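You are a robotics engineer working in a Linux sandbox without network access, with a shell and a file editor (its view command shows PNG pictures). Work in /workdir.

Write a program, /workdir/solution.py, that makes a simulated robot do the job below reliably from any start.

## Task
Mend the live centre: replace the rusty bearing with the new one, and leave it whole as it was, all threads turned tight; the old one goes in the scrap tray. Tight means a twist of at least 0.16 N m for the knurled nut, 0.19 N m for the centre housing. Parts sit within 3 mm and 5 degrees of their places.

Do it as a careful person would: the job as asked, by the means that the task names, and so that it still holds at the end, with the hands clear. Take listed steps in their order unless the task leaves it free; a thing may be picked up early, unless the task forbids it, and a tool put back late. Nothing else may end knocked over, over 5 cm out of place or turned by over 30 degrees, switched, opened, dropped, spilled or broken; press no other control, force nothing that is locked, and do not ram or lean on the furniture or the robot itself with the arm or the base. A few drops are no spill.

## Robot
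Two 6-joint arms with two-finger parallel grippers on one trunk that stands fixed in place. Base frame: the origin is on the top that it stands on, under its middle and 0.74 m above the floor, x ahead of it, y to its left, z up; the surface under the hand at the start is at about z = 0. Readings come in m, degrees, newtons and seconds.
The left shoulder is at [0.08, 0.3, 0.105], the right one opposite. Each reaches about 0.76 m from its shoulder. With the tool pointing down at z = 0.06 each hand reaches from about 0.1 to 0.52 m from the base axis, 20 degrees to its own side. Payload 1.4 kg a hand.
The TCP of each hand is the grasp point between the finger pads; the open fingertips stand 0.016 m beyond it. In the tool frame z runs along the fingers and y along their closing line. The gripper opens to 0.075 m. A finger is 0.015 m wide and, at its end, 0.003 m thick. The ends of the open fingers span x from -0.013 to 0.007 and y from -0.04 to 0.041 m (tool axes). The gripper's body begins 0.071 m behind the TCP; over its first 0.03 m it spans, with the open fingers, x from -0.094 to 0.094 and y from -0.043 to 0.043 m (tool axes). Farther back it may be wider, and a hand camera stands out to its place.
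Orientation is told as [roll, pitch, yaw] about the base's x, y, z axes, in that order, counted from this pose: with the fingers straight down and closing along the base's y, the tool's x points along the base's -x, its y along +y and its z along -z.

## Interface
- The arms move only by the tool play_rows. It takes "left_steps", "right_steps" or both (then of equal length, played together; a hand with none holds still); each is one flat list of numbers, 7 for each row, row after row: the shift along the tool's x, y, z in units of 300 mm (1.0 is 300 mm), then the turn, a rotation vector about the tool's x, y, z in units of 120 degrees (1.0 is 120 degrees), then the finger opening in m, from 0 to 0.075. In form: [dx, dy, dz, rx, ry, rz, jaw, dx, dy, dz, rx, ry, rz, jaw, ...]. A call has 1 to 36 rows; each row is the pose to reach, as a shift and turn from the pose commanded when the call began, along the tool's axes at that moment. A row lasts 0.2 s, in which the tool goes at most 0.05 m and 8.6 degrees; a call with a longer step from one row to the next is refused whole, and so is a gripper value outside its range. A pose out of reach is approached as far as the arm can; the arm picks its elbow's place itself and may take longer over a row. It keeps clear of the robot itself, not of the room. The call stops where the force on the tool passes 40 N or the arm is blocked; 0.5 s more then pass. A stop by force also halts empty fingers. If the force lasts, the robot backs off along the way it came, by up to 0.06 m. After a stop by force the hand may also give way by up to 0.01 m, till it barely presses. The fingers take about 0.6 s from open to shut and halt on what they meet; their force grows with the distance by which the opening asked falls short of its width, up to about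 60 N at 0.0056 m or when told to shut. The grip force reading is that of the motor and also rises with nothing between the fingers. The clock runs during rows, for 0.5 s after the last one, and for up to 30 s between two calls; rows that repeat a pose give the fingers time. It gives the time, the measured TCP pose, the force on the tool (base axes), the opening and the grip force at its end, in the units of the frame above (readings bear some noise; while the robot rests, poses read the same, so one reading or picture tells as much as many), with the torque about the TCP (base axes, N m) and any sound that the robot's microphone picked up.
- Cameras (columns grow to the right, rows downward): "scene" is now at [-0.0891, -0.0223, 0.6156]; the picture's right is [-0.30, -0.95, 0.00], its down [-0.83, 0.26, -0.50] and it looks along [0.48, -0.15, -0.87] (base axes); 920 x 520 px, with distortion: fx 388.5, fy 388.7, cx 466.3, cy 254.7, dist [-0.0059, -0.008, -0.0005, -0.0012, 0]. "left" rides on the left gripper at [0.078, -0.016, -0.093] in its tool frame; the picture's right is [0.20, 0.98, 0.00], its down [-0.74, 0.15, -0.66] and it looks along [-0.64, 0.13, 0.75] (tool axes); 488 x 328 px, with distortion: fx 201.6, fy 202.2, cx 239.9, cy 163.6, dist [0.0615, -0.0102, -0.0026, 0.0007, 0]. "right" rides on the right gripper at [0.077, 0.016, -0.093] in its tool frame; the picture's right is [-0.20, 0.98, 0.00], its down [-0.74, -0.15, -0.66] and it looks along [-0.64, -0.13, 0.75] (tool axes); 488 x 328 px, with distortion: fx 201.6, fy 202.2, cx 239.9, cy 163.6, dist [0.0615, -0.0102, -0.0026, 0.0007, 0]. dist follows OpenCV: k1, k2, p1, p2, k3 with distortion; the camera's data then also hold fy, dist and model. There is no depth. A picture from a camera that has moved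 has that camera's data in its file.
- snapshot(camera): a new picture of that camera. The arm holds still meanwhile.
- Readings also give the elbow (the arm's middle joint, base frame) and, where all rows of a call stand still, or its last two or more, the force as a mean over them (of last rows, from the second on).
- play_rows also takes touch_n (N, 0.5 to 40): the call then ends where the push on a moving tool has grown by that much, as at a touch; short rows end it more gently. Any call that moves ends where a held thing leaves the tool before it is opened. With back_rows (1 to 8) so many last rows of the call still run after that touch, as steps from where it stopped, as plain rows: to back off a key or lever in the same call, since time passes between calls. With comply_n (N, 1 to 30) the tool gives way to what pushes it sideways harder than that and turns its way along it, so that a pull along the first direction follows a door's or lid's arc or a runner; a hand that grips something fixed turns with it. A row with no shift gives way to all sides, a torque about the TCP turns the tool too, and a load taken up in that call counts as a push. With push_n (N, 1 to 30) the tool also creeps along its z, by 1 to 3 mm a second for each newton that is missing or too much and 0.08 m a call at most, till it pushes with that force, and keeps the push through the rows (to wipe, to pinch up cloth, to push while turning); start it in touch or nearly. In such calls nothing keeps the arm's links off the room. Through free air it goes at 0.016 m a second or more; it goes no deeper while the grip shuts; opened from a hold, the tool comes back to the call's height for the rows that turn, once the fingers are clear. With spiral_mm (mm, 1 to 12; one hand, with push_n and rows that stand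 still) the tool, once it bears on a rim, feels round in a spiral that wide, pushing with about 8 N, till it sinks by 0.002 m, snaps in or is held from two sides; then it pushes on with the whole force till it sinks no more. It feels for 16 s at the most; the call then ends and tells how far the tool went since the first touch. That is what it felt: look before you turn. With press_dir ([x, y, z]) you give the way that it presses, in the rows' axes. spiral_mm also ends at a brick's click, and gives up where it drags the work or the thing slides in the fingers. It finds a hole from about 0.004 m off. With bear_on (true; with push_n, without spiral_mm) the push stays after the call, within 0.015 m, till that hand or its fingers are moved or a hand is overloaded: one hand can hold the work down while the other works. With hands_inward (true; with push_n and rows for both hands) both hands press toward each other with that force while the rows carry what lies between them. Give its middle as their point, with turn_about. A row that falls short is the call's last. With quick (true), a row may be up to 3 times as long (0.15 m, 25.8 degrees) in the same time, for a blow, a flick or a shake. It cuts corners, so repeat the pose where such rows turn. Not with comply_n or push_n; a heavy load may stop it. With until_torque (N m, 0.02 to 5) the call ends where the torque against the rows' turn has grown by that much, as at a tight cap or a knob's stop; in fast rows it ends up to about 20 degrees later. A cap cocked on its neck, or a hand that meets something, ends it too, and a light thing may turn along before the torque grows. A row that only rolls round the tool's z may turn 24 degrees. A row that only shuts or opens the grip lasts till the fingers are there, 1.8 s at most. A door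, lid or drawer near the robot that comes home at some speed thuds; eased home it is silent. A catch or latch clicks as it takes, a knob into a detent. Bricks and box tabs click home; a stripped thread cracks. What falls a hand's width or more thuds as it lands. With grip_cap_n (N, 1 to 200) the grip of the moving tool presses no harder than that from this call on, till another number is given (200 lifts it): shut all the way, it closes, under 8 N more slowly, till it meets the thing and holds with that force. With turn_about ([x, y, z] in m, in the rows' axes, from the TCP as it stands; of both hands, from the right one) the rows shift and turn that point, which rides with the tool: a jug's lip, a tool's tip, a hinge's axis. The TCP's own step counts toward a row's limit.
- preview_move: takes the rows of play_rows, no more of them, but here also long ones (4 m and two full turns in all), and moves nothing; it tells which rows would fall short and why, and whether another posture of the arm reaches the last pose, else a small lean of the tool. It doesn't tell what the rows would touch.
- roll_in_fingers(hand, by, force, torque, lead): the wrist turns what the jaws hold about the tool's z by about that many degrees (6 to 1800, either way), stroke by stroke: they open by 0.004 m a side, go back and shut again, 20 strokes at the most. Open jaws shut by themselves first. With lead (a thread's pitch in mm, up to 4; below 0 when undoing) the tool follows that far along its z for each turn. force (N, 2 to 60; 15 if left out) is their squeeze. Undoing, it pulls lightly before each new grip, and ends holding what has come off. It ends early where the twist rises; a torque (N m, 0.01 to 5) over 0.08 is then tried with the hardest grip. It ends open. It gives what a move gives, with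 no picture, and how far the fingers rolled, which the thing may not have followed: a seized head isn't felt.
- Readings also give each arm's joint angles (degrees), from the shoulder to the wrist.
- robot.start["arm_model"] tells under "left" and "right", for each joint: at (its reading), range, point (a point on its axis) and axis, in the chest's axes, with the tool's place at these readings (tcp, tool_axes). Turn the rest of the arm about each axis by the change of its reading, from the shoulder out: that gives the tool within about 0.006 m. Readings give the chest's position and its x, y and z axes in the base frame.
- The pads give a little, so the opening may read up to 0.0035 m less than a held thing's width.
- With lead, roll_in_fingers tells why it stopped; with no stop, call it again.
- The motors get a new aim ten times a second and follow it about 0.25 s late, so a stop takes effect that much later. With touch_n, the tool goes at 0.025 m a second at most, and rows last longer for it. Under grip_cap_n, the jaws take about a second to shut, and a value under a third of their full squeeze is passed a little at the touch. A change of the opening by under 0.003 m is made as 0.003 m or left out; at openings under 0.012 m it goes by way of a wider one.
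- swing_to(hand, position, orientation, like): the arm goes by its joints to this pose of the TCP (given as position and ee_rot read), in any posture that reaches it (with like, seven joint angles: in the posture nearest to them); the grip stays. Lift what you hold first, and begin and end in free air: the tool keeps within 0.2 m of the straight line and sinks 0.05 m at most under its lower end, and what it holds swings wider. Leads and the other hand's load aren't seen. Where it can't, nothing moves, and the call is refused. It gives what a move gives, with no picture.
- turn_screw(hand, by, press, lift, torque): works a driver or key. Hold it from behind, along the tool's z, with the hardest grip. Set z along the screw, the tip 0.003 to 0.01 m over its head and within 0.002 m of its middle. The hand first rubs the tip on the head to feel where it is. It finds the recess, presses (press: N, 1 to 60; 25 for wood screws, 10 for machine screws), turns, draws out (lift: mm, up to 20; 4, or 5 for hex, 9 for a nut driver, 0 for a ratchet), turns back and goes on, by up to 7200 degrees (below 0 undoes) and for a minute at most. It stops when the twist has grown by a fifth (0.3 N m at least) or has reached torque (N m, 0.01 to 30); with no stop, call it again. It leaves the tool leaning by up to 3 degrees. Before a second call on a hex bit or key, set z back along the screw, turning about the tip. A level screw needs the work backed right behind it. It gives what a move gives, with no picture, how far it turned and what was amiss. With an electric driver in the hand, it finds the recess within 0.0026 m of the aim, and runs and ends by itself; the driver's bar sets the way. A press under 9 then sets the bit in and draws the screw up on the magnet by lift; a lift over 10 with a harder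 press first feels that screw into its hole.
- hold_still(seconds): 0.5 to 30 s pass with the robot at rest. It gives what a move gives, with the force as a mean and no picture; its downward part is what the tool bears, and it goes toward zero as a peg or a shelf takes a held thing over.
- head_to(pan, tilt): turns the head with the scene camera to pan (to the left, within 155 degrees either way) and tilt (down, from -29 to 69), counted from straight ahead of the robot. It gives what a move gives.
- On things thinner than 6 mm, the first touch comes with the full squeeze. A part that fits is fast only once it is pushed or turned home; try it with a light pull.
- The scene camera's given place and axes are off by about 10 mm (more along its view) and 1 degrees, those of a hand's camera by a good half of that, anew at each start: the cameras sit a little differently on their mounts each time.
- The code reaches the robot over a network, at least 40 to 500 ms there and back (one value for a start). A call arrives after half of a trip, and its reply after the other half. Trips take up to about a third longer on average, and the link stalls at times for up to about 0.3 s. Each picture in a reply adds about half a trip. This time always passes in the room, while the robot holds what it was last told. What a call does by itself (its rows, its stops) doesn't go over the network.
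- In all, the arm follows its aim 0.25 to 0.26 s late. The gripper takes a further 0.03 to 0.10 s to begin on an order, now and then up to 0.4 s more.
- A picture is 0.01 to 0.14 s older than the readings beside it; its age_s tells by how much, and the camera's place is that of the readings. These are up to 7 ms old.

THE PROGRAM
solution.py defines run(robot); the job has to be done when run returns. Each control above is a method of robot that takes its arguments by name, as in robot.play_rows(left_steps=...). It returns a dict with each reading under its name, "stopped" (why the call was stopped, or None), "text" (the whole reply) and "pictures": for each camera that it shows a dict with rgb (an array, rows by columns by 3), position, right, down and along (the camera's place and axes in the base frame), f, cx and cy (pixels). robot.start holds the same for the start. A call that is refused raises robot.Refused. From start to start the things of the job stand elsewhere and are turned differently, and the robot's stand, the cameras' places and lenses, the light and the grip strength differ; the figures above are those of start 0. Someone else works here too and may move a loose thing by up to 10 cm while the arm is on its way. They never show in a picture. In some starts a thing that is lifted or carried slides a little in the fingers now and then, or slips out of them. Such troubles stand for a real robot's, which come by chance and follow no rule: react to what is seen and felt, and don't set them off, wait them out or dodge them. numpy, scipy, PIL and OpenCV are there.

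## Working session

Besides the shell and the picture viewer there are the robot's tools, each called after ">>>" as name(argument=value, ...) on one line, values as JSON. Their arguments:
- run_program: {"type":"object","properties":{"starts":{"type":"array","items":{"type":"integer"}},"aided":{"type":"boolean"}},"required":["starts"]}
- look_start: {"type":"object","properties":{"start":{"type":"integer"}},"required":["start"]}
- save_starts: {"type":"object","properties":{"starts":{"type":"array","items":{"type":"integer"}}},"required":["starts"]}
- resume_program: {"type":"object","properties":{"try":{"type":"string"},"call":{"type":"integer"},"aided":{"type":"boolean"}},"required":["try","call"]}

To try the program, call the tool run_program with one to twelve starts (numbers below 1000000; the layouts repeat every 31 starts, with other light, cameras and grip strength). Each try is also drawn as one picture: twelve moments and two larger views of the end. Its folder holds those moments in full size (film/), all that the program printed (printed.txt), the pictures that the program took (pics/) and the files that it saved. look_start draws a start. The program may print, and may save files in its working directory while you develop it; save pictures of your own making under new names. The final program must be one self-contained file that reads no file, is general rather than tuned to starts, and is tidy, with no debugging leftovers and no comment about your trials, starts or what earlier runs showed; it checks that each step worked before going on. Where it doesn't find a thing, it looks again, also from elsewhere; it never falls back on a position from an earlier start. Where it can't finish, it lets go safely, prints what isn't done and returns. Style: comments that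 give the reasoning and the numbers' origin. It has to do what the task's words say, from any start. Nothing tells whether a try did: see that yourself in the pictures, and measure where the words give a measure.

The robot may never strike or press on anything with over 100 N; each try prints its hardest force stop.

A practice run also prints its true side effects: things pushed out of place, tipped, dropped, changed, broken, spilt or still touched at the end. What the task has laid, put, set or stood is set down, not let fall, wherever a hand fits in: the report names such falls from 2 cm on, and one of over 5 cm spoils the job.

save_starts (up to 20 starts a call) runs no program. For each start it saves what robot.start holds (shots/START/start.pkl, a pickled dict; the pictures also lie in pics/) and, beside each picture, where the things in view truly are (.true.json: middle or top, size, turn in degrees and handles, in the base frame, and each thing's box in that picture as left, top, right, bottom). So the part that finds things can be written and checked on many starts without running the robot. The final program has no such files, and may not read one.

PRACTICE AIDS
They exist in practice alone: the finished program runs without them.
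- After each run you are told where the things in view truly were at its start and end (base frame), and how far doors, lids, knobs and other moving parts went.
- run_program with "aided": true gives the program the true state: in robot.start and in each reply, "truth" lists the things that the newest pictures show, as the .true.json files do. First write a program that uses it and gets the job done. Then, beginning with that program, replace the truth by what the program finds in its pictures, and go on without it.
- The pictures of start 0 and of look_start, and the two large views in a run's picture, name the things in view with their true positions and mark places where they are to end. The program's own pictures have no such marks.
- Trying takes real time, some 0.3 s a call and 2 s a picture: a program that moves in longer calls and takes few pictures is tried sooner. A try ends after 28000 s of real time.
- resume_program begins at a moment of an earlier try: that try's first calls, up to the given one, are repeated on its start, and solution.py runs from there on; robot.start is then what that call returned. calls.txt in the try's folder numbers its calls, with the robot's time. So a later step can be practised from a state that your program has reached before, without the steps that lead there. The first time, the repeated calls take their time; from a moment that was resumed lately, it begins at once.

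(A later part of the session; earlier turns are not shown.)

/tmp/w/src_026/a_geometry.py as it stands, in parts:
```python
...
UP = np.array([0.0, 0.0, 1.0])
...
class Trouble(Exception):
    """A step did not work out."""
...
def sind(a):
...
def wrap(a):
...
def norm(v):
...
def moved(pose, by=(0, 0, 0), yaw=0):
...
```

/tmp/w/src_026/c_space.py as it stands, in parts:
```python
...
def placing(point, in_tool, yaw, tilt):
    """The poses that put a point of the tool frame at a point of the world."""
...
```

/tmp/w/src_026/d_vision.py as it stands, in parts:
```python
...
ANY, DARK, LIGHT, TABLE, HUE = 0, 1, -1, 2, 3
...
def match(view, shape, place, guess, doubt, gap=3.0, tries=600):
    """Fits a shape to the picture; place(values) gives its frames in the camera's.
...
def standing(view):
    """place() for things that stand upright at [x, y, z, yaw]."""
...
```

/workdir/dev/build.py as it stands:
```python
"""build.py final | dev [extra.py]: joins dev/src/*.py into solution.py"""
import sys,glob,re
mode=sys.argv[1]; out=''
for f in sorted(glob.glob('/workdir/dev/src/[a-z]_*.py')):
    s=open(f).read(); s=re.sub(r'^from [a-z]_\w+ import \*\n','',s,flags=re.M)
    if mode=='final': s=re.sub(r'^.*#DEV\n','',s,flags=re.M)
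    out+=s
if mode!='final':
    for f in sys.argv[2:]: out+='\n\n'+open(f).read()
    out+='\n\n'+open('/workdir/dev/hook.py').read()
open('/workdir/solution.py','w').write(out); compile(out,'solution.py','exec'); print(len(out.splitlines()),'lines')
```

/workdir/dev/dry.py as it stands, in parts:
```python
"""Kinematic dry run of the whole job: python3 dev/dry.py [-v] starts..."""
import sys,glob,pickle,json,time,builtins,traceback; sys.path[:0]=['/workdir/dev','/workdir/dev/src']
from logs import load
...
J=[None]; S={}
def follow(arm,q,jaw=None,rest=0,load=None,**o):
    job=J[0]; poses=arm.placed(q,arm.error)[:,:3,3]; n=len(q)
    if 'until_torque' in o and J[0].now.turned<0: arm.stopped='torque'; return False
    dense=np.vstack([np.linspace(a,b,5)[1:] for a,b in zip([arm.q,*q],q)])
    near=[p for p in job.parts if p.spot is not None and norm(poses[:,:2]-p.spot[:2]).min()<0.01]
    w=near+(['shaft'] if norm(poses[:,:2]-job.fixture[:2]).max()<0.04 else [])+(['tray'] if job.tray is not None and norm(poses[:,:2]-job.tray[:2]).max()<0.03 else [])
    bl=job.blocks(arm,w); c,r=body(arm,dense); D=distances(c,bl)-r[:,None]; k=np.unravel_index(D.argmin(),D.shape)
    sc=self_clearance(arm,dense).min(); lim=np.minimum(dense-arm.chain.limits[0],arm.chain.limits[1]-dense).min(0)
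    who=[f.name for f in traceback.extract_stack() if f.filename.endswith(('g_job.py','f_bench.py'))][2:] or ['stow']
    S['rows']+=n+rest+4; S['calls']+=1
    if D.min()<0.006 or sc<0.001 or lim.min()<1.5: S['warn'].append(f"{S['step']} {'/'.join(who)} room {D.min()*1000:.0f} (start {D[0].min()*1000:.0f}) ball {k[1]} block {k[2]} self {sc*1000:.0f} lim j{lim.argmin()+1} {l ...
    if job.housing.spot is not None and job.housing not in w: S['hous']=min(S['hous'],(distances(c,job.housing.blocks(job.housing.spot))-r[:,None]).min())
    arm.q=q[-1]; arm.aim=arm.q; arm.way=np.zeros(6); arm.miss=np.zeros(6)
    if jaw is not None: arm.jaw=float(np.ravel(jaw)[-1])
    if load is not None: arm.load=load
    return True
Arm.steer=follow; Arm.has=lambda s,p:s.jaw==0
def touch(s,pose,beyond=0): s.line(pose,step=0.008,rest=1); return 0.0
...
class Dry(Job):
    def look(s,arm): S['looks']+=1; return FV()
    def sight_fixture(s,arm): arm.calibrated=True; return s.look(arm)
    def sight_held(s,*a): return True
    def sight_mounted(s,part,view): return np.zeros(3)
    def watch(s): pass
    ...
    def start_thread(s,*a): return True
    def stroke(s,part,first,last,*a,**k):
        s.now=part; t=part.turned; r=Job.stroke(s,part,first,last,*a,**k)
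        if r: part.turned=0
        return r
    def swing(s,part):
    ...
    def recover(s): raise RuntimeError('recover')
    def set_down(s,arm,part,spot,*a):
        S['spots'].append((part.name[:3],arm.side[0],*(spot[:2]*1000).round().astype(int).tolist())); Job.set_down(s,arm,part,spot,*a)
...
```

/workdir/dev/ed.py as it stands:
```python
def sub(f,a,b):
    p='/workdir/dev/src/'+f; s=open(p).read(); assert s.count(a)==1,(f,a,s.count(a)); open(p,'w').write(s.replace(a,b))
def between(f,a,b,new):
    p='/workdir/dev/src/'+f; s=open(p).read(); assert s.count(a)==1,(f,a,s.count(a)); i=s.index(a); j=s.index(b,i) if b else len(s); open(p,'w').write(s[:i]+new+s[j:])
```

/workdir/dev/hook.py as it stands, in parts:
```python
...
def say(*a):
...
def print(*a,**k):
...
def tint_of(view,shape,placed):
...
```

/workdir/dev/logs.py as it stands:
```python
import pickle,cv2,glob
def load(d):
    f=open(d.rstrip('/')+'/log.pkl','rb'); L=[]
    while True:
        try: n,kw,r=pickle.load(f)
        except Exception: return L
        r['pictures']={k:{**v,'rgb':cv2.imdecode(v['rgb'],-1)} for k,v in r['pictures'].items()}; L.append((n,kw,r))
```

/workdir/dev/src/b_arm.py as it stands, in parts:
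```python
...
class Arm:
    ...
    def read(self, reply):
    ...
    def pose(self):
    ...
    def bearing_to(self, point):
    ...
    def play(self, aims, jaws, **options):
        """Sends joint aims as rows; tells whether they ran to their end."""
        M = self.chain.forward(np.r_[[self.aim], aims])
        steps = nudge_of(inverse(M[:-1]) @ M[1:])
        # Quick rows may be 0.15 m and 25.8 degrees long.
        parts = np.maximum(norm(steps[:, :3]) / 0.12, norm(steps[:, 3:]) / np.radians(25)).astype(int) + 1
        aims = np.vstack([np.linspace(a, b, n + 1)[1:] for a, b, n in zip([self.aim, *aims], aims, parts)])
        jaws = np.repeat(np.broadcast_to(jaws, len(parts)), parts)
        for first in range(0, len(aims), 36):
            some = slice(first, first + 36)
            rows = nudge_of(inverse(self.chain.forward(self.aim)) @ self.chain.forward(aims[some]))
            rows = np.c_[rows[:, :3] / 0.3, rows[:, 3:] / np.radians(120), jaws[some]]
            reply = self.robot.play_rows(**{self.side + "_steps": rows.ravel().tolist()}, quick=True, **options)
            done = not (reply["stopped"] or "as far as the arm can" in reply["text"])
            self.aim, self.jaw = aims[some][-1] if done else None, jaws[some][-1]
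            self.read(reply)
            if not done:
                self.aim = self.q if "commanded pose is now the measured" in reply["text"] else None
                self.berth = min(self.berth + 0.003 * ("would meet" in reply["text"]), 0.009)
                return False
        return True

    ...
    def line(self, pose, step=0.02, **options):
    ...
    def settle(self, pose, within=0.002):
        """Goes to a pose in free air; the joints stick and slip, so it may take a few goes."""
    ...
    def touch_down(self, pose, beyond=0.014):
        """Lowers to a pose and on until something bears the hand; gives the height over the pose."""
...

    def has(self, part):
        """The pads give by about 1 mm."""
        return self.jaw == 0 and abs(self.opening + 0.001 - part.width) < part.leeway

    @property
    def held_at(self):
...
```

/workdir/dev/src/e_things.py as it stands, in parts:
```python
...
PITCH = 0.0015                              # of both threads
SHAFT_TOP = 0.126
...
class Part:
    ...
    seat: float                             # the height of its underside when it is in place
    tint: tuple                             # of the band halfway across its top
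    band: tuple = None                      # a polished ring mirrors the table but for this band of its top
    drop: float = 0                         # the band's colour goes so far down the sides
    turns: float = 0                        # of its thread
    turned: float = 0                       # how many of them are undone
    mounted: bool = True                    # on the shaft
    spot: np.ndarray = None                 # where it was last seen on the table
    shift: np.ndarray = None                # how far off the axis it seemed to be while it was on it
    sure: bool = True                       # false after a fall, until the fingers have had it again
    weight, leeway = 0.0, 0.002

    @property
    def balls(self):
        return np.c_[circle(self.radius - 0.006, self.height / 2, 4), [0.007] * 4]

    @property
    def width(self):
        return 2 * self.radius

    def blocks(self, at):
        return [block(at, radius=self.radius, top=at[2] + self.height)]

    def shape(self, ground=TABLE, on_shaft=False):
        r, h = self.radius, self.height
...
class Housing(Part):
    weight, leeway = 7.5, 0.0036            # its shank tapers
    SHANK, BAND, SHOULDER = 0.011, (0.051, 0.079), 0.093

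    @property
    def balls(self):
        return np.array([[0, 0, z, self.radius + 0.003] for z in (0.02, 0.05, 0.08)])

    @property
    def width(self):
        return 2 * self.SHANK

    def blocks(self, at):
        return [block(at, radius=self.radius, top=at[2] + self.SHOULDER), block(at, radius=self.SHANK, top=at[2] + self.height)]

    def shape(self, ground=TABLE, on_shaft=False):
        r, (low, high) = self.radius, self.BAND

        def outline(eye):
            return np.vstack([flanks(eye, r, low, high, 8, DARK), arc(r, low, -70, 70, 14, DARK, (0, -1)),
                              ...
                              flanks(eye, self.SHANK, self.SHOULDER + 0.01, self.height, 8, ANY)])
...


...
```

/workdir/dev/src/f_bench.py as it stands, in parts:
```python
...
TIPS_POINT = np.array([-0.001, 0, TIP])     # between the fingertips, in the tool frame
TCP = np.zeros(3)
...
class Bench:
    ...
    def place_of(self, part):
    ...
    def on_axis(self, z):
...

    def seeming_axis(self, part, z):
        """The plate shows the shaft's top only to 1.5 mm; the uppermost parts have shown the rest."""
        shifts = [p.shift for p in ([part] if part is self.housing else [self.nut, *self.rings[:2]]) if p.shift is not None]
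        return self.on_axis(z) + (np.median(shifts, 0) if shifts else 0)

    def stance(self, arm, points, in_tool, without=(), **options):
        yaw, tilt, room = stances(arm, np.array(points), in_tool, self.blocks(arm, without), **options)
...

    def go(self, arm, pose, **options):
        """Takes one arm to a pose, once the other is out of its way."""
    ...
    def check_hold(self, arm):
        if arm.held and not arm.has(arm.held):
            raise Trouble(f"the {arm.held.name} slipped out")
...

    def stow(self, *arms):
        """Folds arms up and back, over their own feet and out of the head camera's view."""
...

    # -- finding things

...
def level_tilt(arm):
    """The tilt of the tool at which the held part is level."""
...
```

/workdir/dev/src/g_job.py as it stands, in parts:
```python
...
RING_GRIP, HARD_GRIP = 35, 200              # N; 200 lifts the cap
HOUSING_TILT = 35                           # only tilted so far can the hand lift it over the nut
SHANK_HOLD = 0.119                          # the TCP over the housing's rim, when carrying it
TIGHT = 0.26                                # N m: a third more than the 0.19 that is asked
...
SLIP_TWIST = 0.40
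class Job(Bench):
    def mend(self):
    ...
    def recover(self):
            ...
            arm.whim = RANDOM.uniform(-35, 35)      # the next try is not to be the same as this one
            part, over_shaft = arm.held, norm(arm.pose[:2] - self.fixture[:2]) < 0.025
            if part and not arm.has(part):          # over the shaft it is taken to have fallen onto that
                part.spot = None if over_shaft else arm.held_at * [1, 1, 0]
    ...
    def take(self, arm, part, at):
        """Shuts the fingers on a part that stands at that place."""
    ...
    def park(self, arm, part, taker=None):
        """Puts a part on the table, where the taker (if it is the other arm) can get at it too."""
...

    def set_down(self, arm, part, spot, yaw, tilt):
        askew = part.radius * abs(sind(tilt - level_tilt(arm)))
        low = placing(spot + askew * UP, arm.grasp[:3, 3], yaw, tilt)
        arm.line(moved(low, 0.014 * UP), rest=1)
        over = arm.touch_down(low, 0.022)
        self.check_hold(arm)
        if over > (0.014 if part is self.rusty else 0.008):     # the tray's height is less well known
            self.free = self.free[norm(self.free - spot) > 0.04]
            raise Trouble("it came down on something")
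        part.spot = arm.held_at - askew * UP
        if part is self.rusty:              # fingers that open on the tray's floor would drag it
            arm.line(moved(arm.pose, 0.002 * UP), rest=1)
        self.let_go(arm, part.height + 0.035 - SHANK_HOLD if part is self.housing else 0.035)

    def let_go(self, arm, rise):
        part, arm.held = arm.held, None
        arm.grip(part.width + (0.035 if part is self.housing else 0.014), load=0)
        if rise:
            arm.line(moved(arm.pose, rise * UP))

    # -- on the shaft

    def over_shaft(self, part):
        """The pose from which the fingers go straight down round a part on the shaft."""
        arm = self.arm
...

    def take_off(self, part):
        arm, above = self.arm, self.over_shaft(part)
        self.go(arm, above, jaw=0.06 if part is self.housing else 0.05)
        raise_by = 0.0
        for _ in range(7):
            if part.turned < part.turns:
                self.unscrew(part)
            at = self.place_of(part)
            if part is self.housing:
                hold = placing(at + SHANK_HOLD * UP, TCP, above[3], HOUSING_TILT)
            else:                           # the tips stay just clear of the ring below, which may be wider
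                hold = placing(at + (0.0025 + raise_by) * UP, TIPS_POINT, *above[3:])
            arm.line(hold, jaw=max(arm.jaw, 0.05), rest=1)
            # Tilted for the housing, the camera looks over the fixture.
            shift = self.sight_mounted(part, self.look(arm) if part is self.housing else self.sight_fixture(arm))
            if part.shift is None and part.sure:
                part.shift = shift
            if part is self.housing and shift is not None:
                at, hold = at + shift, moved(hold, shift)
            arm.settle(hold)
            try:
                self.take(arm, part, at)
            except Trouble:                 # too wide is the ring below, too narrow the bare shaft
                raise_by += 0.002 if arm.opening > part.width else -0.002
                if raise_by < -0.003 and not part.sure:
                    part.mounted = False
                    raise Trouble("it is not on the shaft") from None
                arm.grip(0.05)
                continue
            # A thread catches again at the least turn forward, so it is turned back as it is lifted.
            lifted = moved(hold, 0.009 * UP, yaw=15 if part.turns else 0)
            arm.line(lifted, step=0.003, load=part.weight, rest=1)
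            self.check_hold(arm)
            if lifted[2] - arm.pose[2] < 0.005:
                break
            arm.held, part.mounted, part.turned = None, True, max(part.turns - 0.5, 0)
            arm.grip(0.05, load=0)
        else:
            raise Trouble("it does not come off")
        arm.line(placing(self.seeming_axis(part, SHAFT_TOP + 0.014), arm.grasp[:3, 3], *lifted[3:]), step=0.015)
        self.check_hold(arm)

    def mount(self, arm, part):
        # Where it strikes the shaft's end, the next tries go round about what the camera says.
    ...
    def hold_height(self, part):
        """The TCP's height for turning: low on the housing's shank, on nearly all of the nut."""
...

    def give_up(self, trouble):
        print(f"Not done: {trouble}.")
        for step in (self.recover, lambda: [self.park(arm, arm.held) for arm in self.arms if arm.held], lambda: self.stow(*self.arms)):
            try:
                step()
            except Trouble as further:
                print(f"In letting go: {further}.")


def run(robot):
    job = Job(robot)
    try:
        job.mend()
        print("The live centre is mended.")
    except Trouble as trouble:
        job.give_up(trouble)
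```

```bash
cd /workdir; cat > /tmp/w/e30.py <<'E'
import sys; sys.path.insert(0,'/workdir/dev')
from ed import *
# always re-anchor after a stop
sub('b_arm.py','''                self.aim = self.q if "commanded pose is now the measured" in reply["text"] else None
''','')
sub('b_arm.py','''    def has(self, part):
        """The pads give by about 1 mm."""
        return self.jaw == 0 and abs(self.opening + 0.001 - part.width) < part.leeway
''','''    def has(self, part, slid=False):
        """The pads give by about 1 mm; a tapered part gets narrower as it slides out."""
        return self.jaw == 0 and -0.002 - slid * part.taper < self.opening + 0.001 - part.width < 0.002
''')
sub('e_things.py','''    weight, leeway = 0.0, 0.002
''','''    weight, taper = 0.0, 0.0
''')
sub('e_things.py','''    weight, leeway = 7.5, 0.0036            # its shank tapers
''','''    weight, taper, width = 7.5, 0.008, 0.0237      # the width is the shank's, where it is held
''')
sub('e_things.py','''    @property
    def width(self):
        return 2 * self.SHANK

''','')
sub('f_bench.py','if arm.held and not arm.has(arm.held):','if arm.held and not arm.has(arm.held, slid=True):')
between('f_bench.py','    def seeming_axis(','    def stance(','''    def seeming_axis(self, part, z):
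        """The plate shows the shaft's top only to 1.5 mm; the threaded parts have shown the rest."""
        return self.on_axis(z) + (part if part is self.housing else self.nut).shift

''')
sub('e_things.py','''    shift: np.ndarray = None                # how far off the axis it seemed to be while it was on it
''','''    shift: tuple = (0, 0, 0)                # how far off the axis it seemed to be while it was on it
''')
between('f_bench.py','    def sight_mounted(','    # -- finding things','''    def sight_mounted(self, part, view, rise=0.001):
        """How far from its expected place a part on the shaft shows; None if it does not show there."""
        at, shape = self.place_of(part), part.shape(ANY, on_shaft=True)
        seen = match(view, shape, standing(view), [*at, 0], [0.0015, 0.0015, rise, 1], tries=1000)
        say("  mounted", part.name, seen, "off", (seen.values[:3] - at) * 1000, tint_of(view, shape, standing(view)(seen.values)))  #DEV
        return seen.values[:3] - at if seen.merit > 0.65 and norm(seen.values[:2] - at[:2]) < 0.003 else None

''')
sub('g_job.py','''            part, over_shaft = arm.held, norm(arm.pose[:2] - self.fixture[:2]) < 0.025
            if part and not arm.has(part):          #''','''            part, over_shaft = arm.held, norm((arm.held_at if arm.held else arm.pose)[:2] - self.fixture[:2]) < 0.025
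            if part and not arm.has(part, slid=True):       #''')
between('g_job.py','    def set_down(','    def let_go(','''    def set_down(self, arm, part, spot, yaw, tilt):
        askew = part.radius * abs(sind(tilt - level_tilt(arm)))
        low = placing(spot + askew * UP, arm.grasp[:3, 3], yaw, tilt)
        arm.line(moved(low, 0.014 * UP), rest=1)
        if part is self.housing:
            # Pushed down, it would tip with the soft wrist; so the arm only ceases to bear it.  That lowers it by 8 mm.
            arm.line(moved(low, 0.006 * UP), step=0.004, rest=1)
            say("  before unloading", (arm.pose - low)[:3] * 1000)  #DEV
            arm.line(moved(low, 0.004 * UP), load=0, rest=2)
            over = arm.pose[2] - low[2]
            say("  unloaded", (arm.pose - low)[:3] * 1000)  #DEV
        else:
            over = arm.touch_down(low, 0.022)
        self.check_hold(arm)
        if over > (0.014 if part is self.rusty else 0.009):     # the tray's height is less well known
            self.free = self.free[norm(self.free - spot) > 0.04]
            arm.line(moved(arm.pose, 0.03 * UP), load=part.weight)
            raise Trouble("it came down on something")
        part.spot = arm.held_at - askew * UP
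        if part is self.rusty:              # fingers that open on the tray's floor would drag it
            arm.line(moved(arm.pose, 0.002 * UP), rest=1)
        self.let_go(arm, part.height + 0.035 - SHANK_HOLD if part is self.housing else 0.035)

''')
between('g_job.py','    def take_off(','    def mount(','''    def take_off(self, part):
        arm, above = self.arm, self.over_shaft(part)
        self.go(arm, above, jaw=0.06 if part is self.housing else 0.05)
        if part is self.nut:
            self.wind_off(part)
        else:
            self.lift_off(part, above)
        arm.line(placing(self.seeming_axis(part, SHAFT_TOP + 0.014), arm.grasp[:3, 3], *self.level_pose(arm)[3:]), step=0.015)
        self.check_hold(arm)

    def level_pose(self, arm):
        return np.r_[arm.pose[:4], level_tilt(arm)]

    def lift_off(self, part, above):
        """Takes a ring, or unscrews and takes the housing, and lifts it a little to feel that it is free."""
        arm, raise_by = self.arm, 0.0
        for _ in range(7):
            if part.turned < part.turns:
                self.unscrew(part, part.turns + 0.25)
                part.turned = part.turns
            at = self.place_of(part)
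            if part is self.housing:
                hold = placing(at + SHANK_HOLD * UP, TCP, above[3], HOUSING_TILT)
                arm.grip(0.05)
                arm.line(np.r_[arm.pose[:3], above[3], arm.pose[4]])
            else:                           # the tips stay just clear of the ring below, which may be wider
                hold = placing(at + (0.0025 + raise_by) * UP, TIPS_POINT, *above[3:])
            arm.line(hold, jaw=max(arm.jaw, 0.05), rest=1)
            if part is self.housing:        # tilted so far, the camera looks over the fixture
                shift = self.sight_mounted(part, self.look(arm), 0.002)
                part.shift = part.shift if shift is None else shift
                at, hold = at + part.shift, moved(hold, part.shift)
            else:
                self.sight_fixture(arm)
            arm.settle(hold)
            try:
                self.take(arm, part, at)
            except Trouble:                 # too wide is the ring below, too narrow the bare shaft
                raise_by += 0.002 if arm.opening > part.width else -0.002
                if raise_by < -0.003 and not part.sure:
                    part.mounted = False
                    raise Trouble("it is not on the shaft") from None
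                arm.grip(0.05)
                continue
            # A thread catches again at the least turn forward, so it is turned back as it is lifted.
            lifted = moved(hold, 0.009 * UP, yaw=15 if part.turns else 0)
            arm.line(lifted, step=0.003, load=part.weight, rest=1)
            self.check_hold(arm)
            if lifted[2] - arm.pose[2] < 0.005:
                return
            arm.held, part.mounted, part.turned = None, True, max(part.turns - 0.5, 0)
            arm.grip(0.05, load=0)
        raise Trouble("it does not come off")

    def wind_off(self, part):
        """A nut that is let go at the end of its thread may spring off, so its last strokes pull it."""
        arm = self.arm
        low, high, tilt = self.unscrew(part, part.turns - 0.45)
        while part.turned < 2 * part.turns:
            self.wind(part, low, tilt)
            at = self.place_of(part)
            self.take(arm, part, at)
            arm.line(moved(arm.pose, 0.008 * UP), step=0.004)
            turned = self.turn(part, high, tilt, 0.008, pace=15, rest=1)
            self.check_hold(arm)
            say("  pulled", (arm.held_at - at) * 1000)  #DEV
            if arm.held_at[2] - at[2] > 0.005 + turned * PITCH / 2:
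                return
            arm.held, part.mounted = None, True
            arm.grip(0.05)
        raise Trouble("it does not come off")

''')
between('g_job.py','    def stroke(','    def give_up(','''    def sweep_to(self, part, yaw, tilt, rise=0.0, pace=23):
        """Rows that turn the hand about the shaft, to a yaw that is counted from the arm's line."""
        here, bearing = self.arm.pose, self.arm.bearing_to(self.fixture)
        there = np.r_[self.on_axis(self.hold_height(part) + rise), bearing + yaw, tilt]
        here[3] = bearing + wrap(here[3] - bearing)
        if self.arm.jaw == 0:               # the fingers keep to the axis while they hold the part
            here[:3] = there[:3]
        n = int(norm((there - here)[3:]) / pace + norm((there - here)[:3]) / 0.02) + 1
        return here + np.r_[np.arange(1, n), n - 0.25, n][:, None] / n * (there - here)

    def wind(self, part, yaw, tilt):
        """Opens the fingers and turns them back round the part."""
        arm = self.arm
        arm.grip(part.width + 0.018)
        rows = self.sweep_to(part, yaw, tilt)
        arm.follow(rows, rest=1)
        say("  wound off", (arm.pose - rows[-1])[:3] * 1000)  #DEV
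        arm.settle(rows[-1], 0.004)

    def turn(self, part, yaw, tilt, rise=0.0, pace=23, **options):
        """Turns the gripped part; gives the turns that the hand made."""
        arm, bearing = self.arm, self.arm.bearing_to(self.fixture)
        first, before = wrap(arm.pose[3] - bearing), part.turned
        part.turned += (yaw - first) / 360
        done = arm.follow(self.sweep_to(part, yaw, tilt, rise, pace), **options)
        turned = wrap(arm.pose[3] - bearing) - first
        part.turned = before + (turned - np.clip(turned, -3, 3)) / 360      # 3 degrees go in wind-up
        say(f"  stroke turned {part.turned:.2f} by {turned:.0f}", arm.stopped)  #DEV
        if not arm.has(part) or not done and "torque" not in arm.stopped:
            raise Trouble("the fingers lost it in turning")
        return part.turned - before

    def stroke(self, part, first, last, tilt, grip, **options):
        """Winds to the first yaw, grips and turns to the last; tells whether the twist stopped it."""
        self.wind(part, first, tilt)
        self.arm.grip(0.0, grip_cap_n=grip)
        if not self.arm.has(part):
            raise Trouble("the fingers missed it")
        self.turn(part, last, tilt, **options)
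        return "torque" in self.arm.stopped

    def reach_round(self, part):
        """Lowers the open fingers round a threaded part and looks; gives the picture."""
        arm = self.arm
        if norm(arm.pose[:2] - self.fixture[:2]) > 0.02:
            self.go(arm, self.over_shaft(part), jaw=0.055)
        low, high, tilt = self.swing(part)
        yaw = arm.bearing_to(self.fixture) + np.clip(0, low, high)
        arm.line(np.r_[self.on_axis(self.hold_height(part)), yaw, tilt], jaw=max(arm.jaw, 0.05), rest=1)
        return self.sight_fixture(arm)

    def unscrew(self, part, until):
        """Undoes a thread up to so many turns; gives the swing."""
        view, (low, high, tilt) = self.reach_round(part), self.swing(part)
        if part is self.nut and part.turned == 0:
            shift = self.sight_mounted(part, view)
            part.shift = part.shift if shift is None else shift
        while part.turned < until - 0.05:
            self.stroke(part, max(low, high - 360 * (until - part.turned) - 3), high, tilt, HARD_GRIP)
        return low, high, tilt

    def tighten(self, part):
        """Runs a part down until the twist stops the hand, and then once more in a slow stroke."""
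        self.reach_round(part)
        arm, (low, high, tilt) = self.arm, self.swing(part)
        grip = SLIP_TWIST / (0.38 * part.width) + 3     # the grip comes out 3 N under its cap
        middle, tight = (low + high) / 2, False
        for _ in range(int((part.turned + 2.5) * 360 / (high - low)) + 1):      # a thread may catch late
            tight = (self.stroke(part, high, low, tilt, grip * (1.3 if part.turned < -1 else 1), until_torque=TIGHT)
                     and self.stroke(part, min(middle + 20, high), max(middle - 20, low), tilt, grip, pace=3, until_torque=TIGHT))
            if tight:
                break
        part.turned = max(part.turned, 0) if tight else part.turns
        arm.grip(0.05)
        view = self.reach_round(part)
        if part is self.nut and tight:      # the housing's outline is too faint to tell its height so finely
            shift = self.sight_mounted(part, view, 0.002)
            part.turned += 0 if shift is None else (shift[2] - part.shift[2]) / PITCH
        if not tight or part.turned > 1.7:  # 2.5 mm short of its seat
            part.sure = False
            raise Trouble("it sticks on its thread" if tight else "it turns without getting tight")
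        part.turned = 0
        arm.line(np.r_[self.on_axis(0.237 if part is self.housing else 0.158), arm.pose[3:]])
        print(f"The {part.name} is tight.")

''')
between('g_job.py','    def give_up(',None,'''    def give_up(self, trouble):
        print(f"Not done: {trouble}.")
        for step in (self.recover, lambda: [self.park(arm, arm.held) for arm in self.arms if arm.held], lambda: self.stow(*self.arms)):
            try:
                step()
            except (Trouble, self.robot.Refused) as further:
                print(f"In letting go: {further}.")


def run(robot):
    job = Job(robot)
    try:
        job.mend()
        print("The live centre is mended.")
    except (Trouble, robot.Refused) as trouble:
        job.give_up(trouble)
''')
E
python3 /tmp/w/e30.py; grep -n "leeway\|\.shift" dev/src/*.py | cut -c1-150; sed -i 's/def sight_mounted(s,part,view)/def sight_mounted(s,part,view,*a)/; s/Arm.has=lambda s,p:s.jaw==0/Arm.has=lambda s,p,slid=0:s.jaw==0/' dev/dry.py; python3 - <<'E'
s=open('/workdir/dev/dry.py').read()
s=s.replace("    if 'until_torque' in o and J[0].now.turned<0","    arm.stopped=''\n    if 'until_torque' in o and J[0].now.turned<0")
open('/workdir/dev/dry.py','w').write(s)
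E
nproc; time python3 dev/dry.py 9 14
```

```text
dev/src/f_bench.py:57:        return self.on_axis(z) + (part if part is self.housing else self.nut).shift
dev/src/g_job.py:270:                part.shift = part.shift if shift is None else shift
dev/src/g_job.py:271:                at, hold = at + part.shift, moved(hold, part.shift)
dev/src/g_job.py:453:            part.shift = part.shift if shift is None else shift
dev/src/g_job.py:474:            part.turned += 0 if shift is None else (shift[2] - part.shift[2]) / PITCH
2
9 right ok t~637 calls 332 looks 39 cpu 13 swing {'cen': (-120, 120, 0), 'knu': (-120, 120, 0)} hous 27 [('cen', 'r', 165, -540), ('rus', 'r', 204, -391)]
14 left ok t~645 calls 342 looks 42 cpu 13 swing {'cen': (-120, 125, 0), 'knu': (-120, 125, 0)} hous 20 [('cen', 'l', 225, 435), ('rus', 'l', 75, -105), ('rus', 'r', 201, -240)]
real	0m26.434s
user	0m24.645s
sys	0m2.348s
```

```bash
cd /workdir; cat > /tmp/w/e31.py <<'E'
import sys; sys.path.insert(0,'/workdir/dev')
from ed import *
sub('g_job.py','''        if self.arm.jaw == 0:               # the fingers keep to the axis while they hold the part
            here[:3] = there[:3]
''','')
sub('g_job.py','''        arm = self.arm
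        arm.grip(part.width + 0.018)
        rows = self.sweep_to(part, yaw, tilt)
        arm.follow(rows, rest=1)
''','''        arm, rows = self.arm, self.sweep_to(part, yaw, tilt)
        arm.follow(rows, jaw=part.width + 0.018, rest=1)
''')
sub('g_job.py','''        done = arm.follow(self.sweep_to(part, yaw, tilt, rise, pace), **options)
''','''        rows = self.sweep_to(part, yaw, tilt, rise, pace)
        rows[:, :3] = rows[-1, :3]          # on the axis from the first row on
        done = arm.follow(rows, **options)
''')
E
python3 /tmp/w/e31.py; wc -l dev/src/g_job.py; grep -n "    def " dev/src/g_job.py | awk '{print $1,$3}' | cut -d'(' -f1 | tr '\n' ' '; time python3 dev/dry.py 9; python3 dev/build.py dev
```

```text
495 dev/src/g_job.py
17: mend 27: calibrate 38: carry 69: reaches 74: scrapper 79: recover 103: take_up 126: sight_loose 137: take_up_housing 156: take 166: park 185: scrap 199: set_down 222: let_go 230: over_shaft 240: take_off 250: level_pose 253: lift_off 294: wind_off 312: mount 330: hover 350: slide_down 352: at 367: start_thread 378: hold_height 382: swing 397: sweep_to 405: wind 412: turn 427: stroke 436: reach_round 446: unscrew 456: tighten 480: give_up 9 right ok t~597 calls 298 looks 39 cpu 13 swing {'cen': (-120, 120, 0), 'knu': (-120, 120, 0)} hous 27 [('cen', 'r', 165, -540), ('rus', 'r', 204, -391)]
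1795 lines
real	0m12.936s
user	0m12.201s
sys	0m1.174s
```

>>> run_program(starts=[62,63,64,65,67,68,69,70,72,73,75,77], aided=true)

```text
start 62: the program ran to its end; ended at 835 s after 499 calls; force stops 0; side effects: none; picture: runs/030_start62/film.png
truly, at the start (base frame, m): new bearing middle [0.106, 0.034, 0.006], turned -109.0 degrees; centre housing middle [0.14, -0.16, 0.124], turned -90.0 degrees; scrap tray middle [0.15, -0.49, 0.013], turned -88.0 degrees; leaflet middle [0.352, -0.253, 0.133], turned -82.0 degrees
truly, at the end (base frame, m): new bearing middle [0.14, -0.16, 0.058], turned -39.0 degrees; brass sleeve middle [0.14, -0.16, 0.07], turned -106.0 degrees; thrust race middle [0.14, -0.16, 0.083], turned -92.0 degrees; black distance ring middle [0.14, -0.16, 0.093], turned -87.0 degrees; green seal middle [0.14, -0.16, 0.11], turned -101.0 degrees; knurled nut middle [0.14, -0.16, 0.121], turned -126.0 degrees; centre housing middle [0.14, -0.16, 0.124], turned 161.0 degrees; rusty bearing middle [0.147, -0.49, 0.01], turned 140.0 degrees; scrap top [0.15, -0.49, 0.004], turned -88.0 degrees; leaflet middle [0.352, -0.253, 0.133], turned -82.0 degrees
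Centre housing: it came down on something; trying again.
Red bearing: the red bearing slipped out; trying again.
Looking for the red bearing.
The knurled nut is tight.
The centre housing is tight.
The live centre is mended.

start 63: the program ran to its end; ended at 788 s after 428 calls; force stops 0; side effects: none; picture: runs/030_start63/film.png
truly, at the start (base frame, m): new bearing middle [0.225, 0.278, 0.006], turned 112.0 degrees; centre housing middle [0.19, 0.19, 0.124], turned -90.0 degrees; scrap top [0.2, -0.14, 0.004], turned -88.0 degrees; leaflet middle [0.468, 0.167, 0.133], turned -84.0 degrees; scrap tray middle [0.2, -0.14, 0.013], turned -88.0 degrees
truly, at the end (base frame, m): centre housing middle [0.19, 0.19, 0.124], turned 137.0 degrees; rusty bearing middle [0.197, -0.14, 0.01], turned -16.0 degrees; scrap top [0.2, -0.14, 0.004], turned -88.0 degrees; leaflet middle [0.468, 0.167, 0.133], turned -84.0 degrees; scrap tray middle [0.2, -0.14, 0.013], turned -88.0 degrees
The knurled nut is tight.
The centre housing is tight.
The live centre is mended.

start 64: the program ran to its end; ended at 859 s after 410 calls; force stops 0; side effects: none; picture: runs/030_start64/film.png
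truly, at the start (base frame, m): new bearing middle [0.187, 0.076, 0.006], turned 82.0 degrees; centre housing middle [0.19, -0.11, 0.124], turned -90.0 degrees; scrap top [0.2, -0.44, 0.004], turned -88.0 degrees; scrap tray middle [0.2, -0.44, 0.013], turned -88.0 degrees; leaflet middle [0.391, -0.203, 0.133], turned -94.0 degrees
truly, at the end (base frame, m): centre housing middle [0.19, -0.11, 0.124], turned 133.0 degrees; rusty bearing middle [0.199, -0.438, 0.01], turned 165.0 degrees; scrap top [0.2, -0.44, 0.004], turned -88.0 degrees; leaflet middle [0.391, -0.203, 0.133], turned -94.0 degrees
The knurled nut is tight.
The centre housing is tight.
The live centre is mended.

start 65: the program ran to its end; ended at 388 s after 231 calls; force stops 0; side effects: none; picture: runs/030_start65/film.png
truly, at the start (base frame, m): new bearing middle [0.205, 0.2, 0.006], turned 61.0 degrees; centre housing middle [0.19, 0.09, 0.124], turned -90.0 degrees; scrap top [0.2, -0.24, 0.004], turned -88.0 degrees; scrap tray middle [0.2, -0.24, 0.013], turned -88.0 degrees; leaflet middle [0.479, -0.049, 0.133], turned -99.0 degrees
truly, at the end (base frame, m): new bearing middle [0.205, 0.2, 0.006], turned 61.0 degrees; brass sleeve middle [0.265, 0.282, 0.007], turned -45.0 degrees; thrust race middle [0.341, 0.207, 0.006], turned -53.0 degrees; black distance ring middle [0.12, -0.043, 0.004], turned -114.0 degrees; red bearing middle [0.286, 0.015, 0.005], turned -50.0 degrees; green seal middle [0.282, 0.195, 0.004], turned -53.0 degrees; knurled nut middle [0.199, -0.026, 0.006], turned -64.0 degrees; centre housing middle [0.251, 0.4, 0.078], turned -134.0 degrees; rusty bearing middle [0.172, -0.296, 0.022], turned -147.0 degrees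; scrap top [0.2, -0.242, 0.004], turned -88.0 degrees; scrap tray middle [0.2, -0.242, 0.013], turned -88.0 degrees; leaflet middle [0.479, -0.049, 0.133], turned -99.0 degrees
Rusty bearing: the rusty bearing slipped out; trying again.
Rusty bearing: the hand has no room there; trying again.
Rusty bearing: the hand has no room there; trying again.
Rusty bearing: the hand has no room there; trying again.
Rusty bearing: the hand has no room there; trying again.
Rusty bearing: the hand has no room there; trying again.
Rusty bearing: the hand has no room there; trying again.
Rusty bearing: the hand has no room there; trying again.
Rusty bearing: the hand has no room there; trying again.
Rusty bearing: the hand has no room there; trying again.
Rusty bearing: the hand has no room there; trying again.
Rusty bearing: the hand has no room there; trying again.
Rusty bearing: the hand has no room there; trying again.
Not done: the rusty bearing would not go where it belongs.

start 67: the program ran to its end; ended at 732 s after 435 calls; force stops 0; side effects: none; picture: runs/030_start67/film.png
truly, at the start (base frame, m): new bearing middle [0.175, 0.037, 0.006], turned 51.0 degrees; centre housing middle [0.19, -0.21, 0.124], turned -90.0 degrees; scrap top [0.2, -0.54, 0.004], turned -88.0 degrees; leaflet middle [0.442, -0.198, 0.133], turned -87.0 degrees; scrap tray middle [0.2, -0.54, 0.013], turned -88.0 degrees
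truly, at the end (base frame, m): centre housing middle [0.19, -0.21, 0.124], turned 166.0 degrees; rusty bearing middle [0.199, -0.537, 0.01], turned -173.0 degrees; scrap top [0.2, -0.54, 0.004], turned -88.0 degrees; leaflet middle [0.442, -0.198, 0.133], turned -87.0 degrees
Looking for the green seal.
The knurled nut did not go on; trying again.
The knurled nut is tight.
The centre housing is tight.
The live centre is mended.

start 68: the program ran to its end; ended at 524 s after 352 calls; force stops 11, the hardest at 57 N; side effects: none; picture: runs/030_start68/film.png
truly, at the start (base frame, m): new bearing middle [0.019, -0.16, 0.006], turned -3.0 degrees; centre housing middle [0.212, -0.156, 0.124], turned -45.0 degrees; scrap top [0.453, -0.382, 0.004], turned -43.0 degrees; scrap tray middle [0.453, -0.382, 0.013], turned -43.0 degrees; leaflet middle [0.378, -0.011, 0.133], turned -34.0 degrees
truly, at the end (base frame, m): new bearing middle [0.019, -0.16, 0.006], turned -3.0 degrees; centre housing middle [0.212, -0.156, 0.126], turned -22.0 degrees; scrap top [0.453, -0.382, 0.004], turned -43.0 degrees; leaflet middle [0.389, -0.027, 0.133], turned -32.0 degrees
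Centre housing: it slid in the fingers; trying again.
Centre housing: the centre housing slipped out; trying again.
Looking for the centre housing.
Centre housing: the centre housing is not to be found; trying again.
Looking for the centre housing.
Centre housing: the centre housing is not to be found; trying again.
Looking for the centre housing.
Centre housing: the centre housing is not to be found; trying again.
Centre housing: the arm was stopped on its way; trying again.
Looking for the centre housing.
Centre housing: the centre housing is not to be found; trying again.
Centre housing: the arm was stopped on its way; trying again.
Centre housing: the arm was stopped on its way; trying again.
Looking for the centre housing.
Centre housing: the centre housing is not to be found; trying again.
Looking for the centre housing.
Centre housing: the centre housing is not to be found; trying again.
Looking for the centre housing.
Centre housing: the centre housing is not to be found; trying again.
Looking for the centre housing.
Centre housing: the centre housing is not to be found; trying again.
Looking for the centre housing.
Centre housing: the centre housing is not to be found; trying again.
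Looking for the centre housing.
Centre housing: the centre housing is not to be found; trying again.
Looking for the centre housing.
Centre housing: the centre housing is not to be found; trying again.
Not done: the centre housing would not go where it belongs.

start 69: the program ran to its end; ended at 1083 s after 717 calls; force stops 0; side effects: none; picture: runs/030_start69/film.png
truly, at the start (base frame, m): new bearing middle [0.144, -0.199, 0.006], turned 69.0 degrees; centre housing middle [0.212, -0.156, 0.124], turned -45.0 degrees; scrap top [0.453, -0.382, 0.004], turned -43.0 degrees; scrap tray middle [0.453, -0.382, 0.013], turned -43.0 degrees; leaflet middle [0.332, 0.076, 0.133], turned -28.0 degrees
truly, at the end (base frame, m): new bearing middle [0.212, -0.155, 0.058], turned 150.0 degrees; brass sleeve middle [0.212, -0.155, 0.07], turned -102.0 degrees; thrust race middle [0.212, -0.155, 0.083], turned -41.0 degrees; red bearing middle [0.212, -0.155, 0.102], turned -43.0 degrees; green seal middle [0.213, -0.155, 0.11], turned -39.0 degrees; knurled nut middle [0.125, -0.297, 0.006], turned -2.0 degrees; centre housing middle [0.237, -0.478, 0.078], turned 95.0 degrees; rusty bearing middle [0.453, -0.381, 0.01], turned -99.0 degrees; scrap top [0.453, -0.382, 0.004], turned -43.0 degrees; leaflet middle [0.332, 0.076, 0.133], turned -28.0 degrees
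The new bearing did not go on; trying again.
Looking for the brass spacer.
The brass spacer did not go on; trying again.
The brass spacer did not go on; trying again.
The thrust race did not go on; trying again.
The thrust race did not go on; trying again.
The distance ring did not go on; trying again.
The distance ring did not go on; trying again.
The distance ring did not go on; trying again.
The distance ring did not go on; trying again.
The distance ring did not go on; trying again.
The green seal did not go on; trying again.
The green seal did not go on; trying again.
The green seal did not go on; trying again.
The green seal did not go on; trying again.
The green seal did not go on; trying again.
The knurled nut did not go on; trying again.
The knurled nut did not go on; trying again.
The knurled nut did not go on; trying again.
The knurled nut did not go on; trying again.
The knurled nut did not go on; trying again.
The knurled nut did not go on; trying again.
The knurled nut did not go on; trying again.
The knurled nut did not go on; trying again.
The knurled nut did not go on; trying again.
The knurled nut did not go on; trying again.
The knurled nut did not go on; trying again.
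The knurled nut did not go on; trying again.
The knurled nut did not go on; trying again.
The knurled nut did not go on; trying again.
The knurled nut did not go on; trying again.
The knurled nut did not go on; trying again.
Knurled nut: the fingers missed it; trying again.
Knurled nut: the fingers missed it; trying again.
Knurled nut: the fingers missed it; trying again.
Knurled nut: the fingers missed it; trying again.
Knurled nut: the fingers missed it; trying again.
Knurled nut: the fingers missed it; trying again.
Knurled nut: the fingers missed it; trying again.
Knurled nut: the fingers missed it; trying again.
Knurled nut: the fingers missed it; trying again.
Knurled nut: the fingers missed it; trying again.
Knurled nut: the fingers missed it; trying again.
Knurled nut: the fingers missed it; trying again.
Not done: the knurled nut would not go where it belongs.

start 70: the program ran to its end; ended at 834 s after 439 calls; force stops 0; side effects: none; picture: runs/030_start70/film.png
truly, at the start (base frame, m): new bearing middle [0.136, 0.23, 0.006], turned 113.0 degrees; centre housing middle [0.19, 0.09, 0.124], turned -90.0 degrees; scrap top [0.2, -0.24, 0.004], turned -88.0 degrees; leaflet middle [0.456, 0.195, 0.133], turned -76.0 degrees; scrap tray middle [0.2, -0.24, 0.013], turned -88.0 degrees
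truly, at the end (base frame, m): centre housing middle [0.19, 0.09, 0.124], turned 174.0 degrees; rusty bearing middle [0.195, -0.242, 0.01], turned -178.0 degrees; scrap top [0.2, -0.24, 0.004], turned -88.0 degrees; leaflet middle [0.456, 0.195, 0.133], turned -76.0 degrees; scrap tray middle [0.2, -0.24, 0.013], turned -88.0 degrees
The knurled nut did not go on; trying again.
The knurled nut is tight.
Centre housing: the centre housing slipped out; trying again.
The centre housing is tight.
The live centre is mended.

start 72: the program ran to its end; ended at 1476 s after 999 calls; force stops 0; side effects: none; picture: runs/030_start72/film.png
truly, at the start (base frame, m): new bearing middle [0.112, -0.075, 0.006], turned 68.0 degrees; centre housing middle [0.14, -0.16, 0.124], turned -90.0 degrees; scrap tray middle [0.15, -0.49, 0.013], turned -88.0 degrees; leaflet middle [0.355, -0.071, 0.133], turned -87.0 degrees
truly, at the end (base frame, m): centre housing middle [0.14, -0.16, 0.124], turned -178.0 degrees; rusty bearing middle [0.147, -0.489, 0.01], turned 145.0 degrees; scrap top [0.15, -0.49, 0.004], turned -88.0 degrees; leaflet middle [0.355, -0.071, 0.133], turned -87.0 degrees
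The green seal did not go on; trying again.
The knurled nut is tight.
The centre housing did not go on; trying again.
The centre housing did not go on; trying again.
The centre housing did not go on; trying again.
The centre housing did not go on; trying again.
The centre housing did not go on; trying again.
The centre housing did not go on; trying again.
The centre housing did not go on; trying again.
The centre housing did not go on; trying again.
The centre housing did not go on; trying again.
The centre housing did not go on; trying again.
The centre housing did not go on; trying again.
The centre housing is tight.
The live centre is mended.

start 73: the program ran to its end; ended at 794 s after 471 calls; force stops 0; side effects: none; picture: runs/030_start73/film.png
truly, at the start (base frame, m): new bearing middle [0.157, -0.045, 0.006], turned -154.0 degrees; centre housing middle [0.14, -0.16, 0.124], turned -90.0 degrees; scrap top [0.15, -0.49, 0.004], turned -88.0 degrees; leaflet middle [0.431, -0.144, 0.133], turned -94.0 degrees; scrap tray middle [0.15, -0.49, 0.013], turned -88.0 degrees
truly, at the end (base frame, m): centre housing middle [0.14, -0.16, 0.124], turned 165.0 degrees; rusty bearing middle [0.15, -0.489, 0.01], turned 149.0 degrees; scrap top [0.15, -0.49, 0.004], turned -88.0 degrees; leaflet middle [0.431, -0.144, 0.133], turned -94.0 degrees
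Looking for the brass spacer.
The knurled nut is tight.
The centre housing is tight.
The live centre is mended.

start 75: the program ran to its end; ended at 869 s after 489 calls; force stops 0; side effects: none; picture: runs/030_start75/film.png
truly, at the start (base frame, m): new bearing middle [0.259, -0.177, 0.006], turned 34.0 degrees; centre housing middle [0.19, -0.21, 0.124], turned -90.0 degrees; scrap top [0.2, -0.54, 0.004], turned -88.0 degrees; leaflet middle [0.465, -0.127, 0.133], turned -100.0 degrees; scrap tray middle [0.2, -0.54, 0.013], turned -88.0 degrees
truly, at the end (base frame, m): centre housing middle [0.19, -0.21, 0.124], turned 147.0 degrees; rusty bearing middle [0.209, -0.534, 0.01], turned -174.0 degrees; scrap top [0.201, -0.54, 0.004], turned -88.0 degrees; leaflet middle [0.465, -0.127, 0.133], turned -100.0 degrees
The thrust race did not go on; trying again.
The knurled nut did not go on; trying again.
The knurled nut did not go on; trying again.
The knurled nut did not go on; trying again.
The knurled nut did not go on; trying again.
The knurled nut did not go on; trying again.
The knurled nut did not go on; trying again.
The knurled nut is tight.
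The centre housing did not go on; trying again.
The centre housing is tight.
The live centre is mended.

start 77: the program ran to its end; ended at 830 s after 507 calls; force stops 0; side effects: none; picture: runs/030_start77/film.png
truly, at the start (base frame, m): new bearing middle [0.174, -0.03, 0.006], turned -19.0 degrees; centre housing middle [0.14, -0.11, 0.124], turned -90.0 degrees; leaflet middle [0.409, -0.234, 0.133], turned -87.0 degrees; scrap tray middle [0.15, -0.44, 0.013], turned -88.0 degrees
truly, at the end (base frame, m): new bearing middle [0.14, -0.11, 0.058], turned 158.0 degrees; thrust race middle [0.14, -0.11, 0.083], turned -106.0 degrees; red bearing middle [0.14, -0.11, 0.102], turned -97.0 degrees; green seal middle [0.14, -0.11, 0.11], turned -128.0 degrees; knurled nut middle [0.14, -0.11, 0.121], turned 0.0 degrees; centre housing middle [0.14, -0.11, 0.124], turned 136.0 degrees; rusty bearing middle [0.151, -0.439, 0.01], turned 102.0 degrees; scrap top [0.15, -0.44, 0.004], turned -88.0 degrees; leaflet middle [0.409, -0.234, 0.133], turned -87.0 degrees
Brass spacer: the brass spacer slipped out; trying again.
Thrust race: the thrust race slipped out; trying again.
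Looking for the thrust race.
Red bearing: the red bearing slipped out; trying again.
Looking for the knurled nut.
The knurled nut is tight.
Centre housing: the centre housing slipped out; trying again.
Looking for the centre housing.
The centre housing is tight.
The live centre is mended.
```

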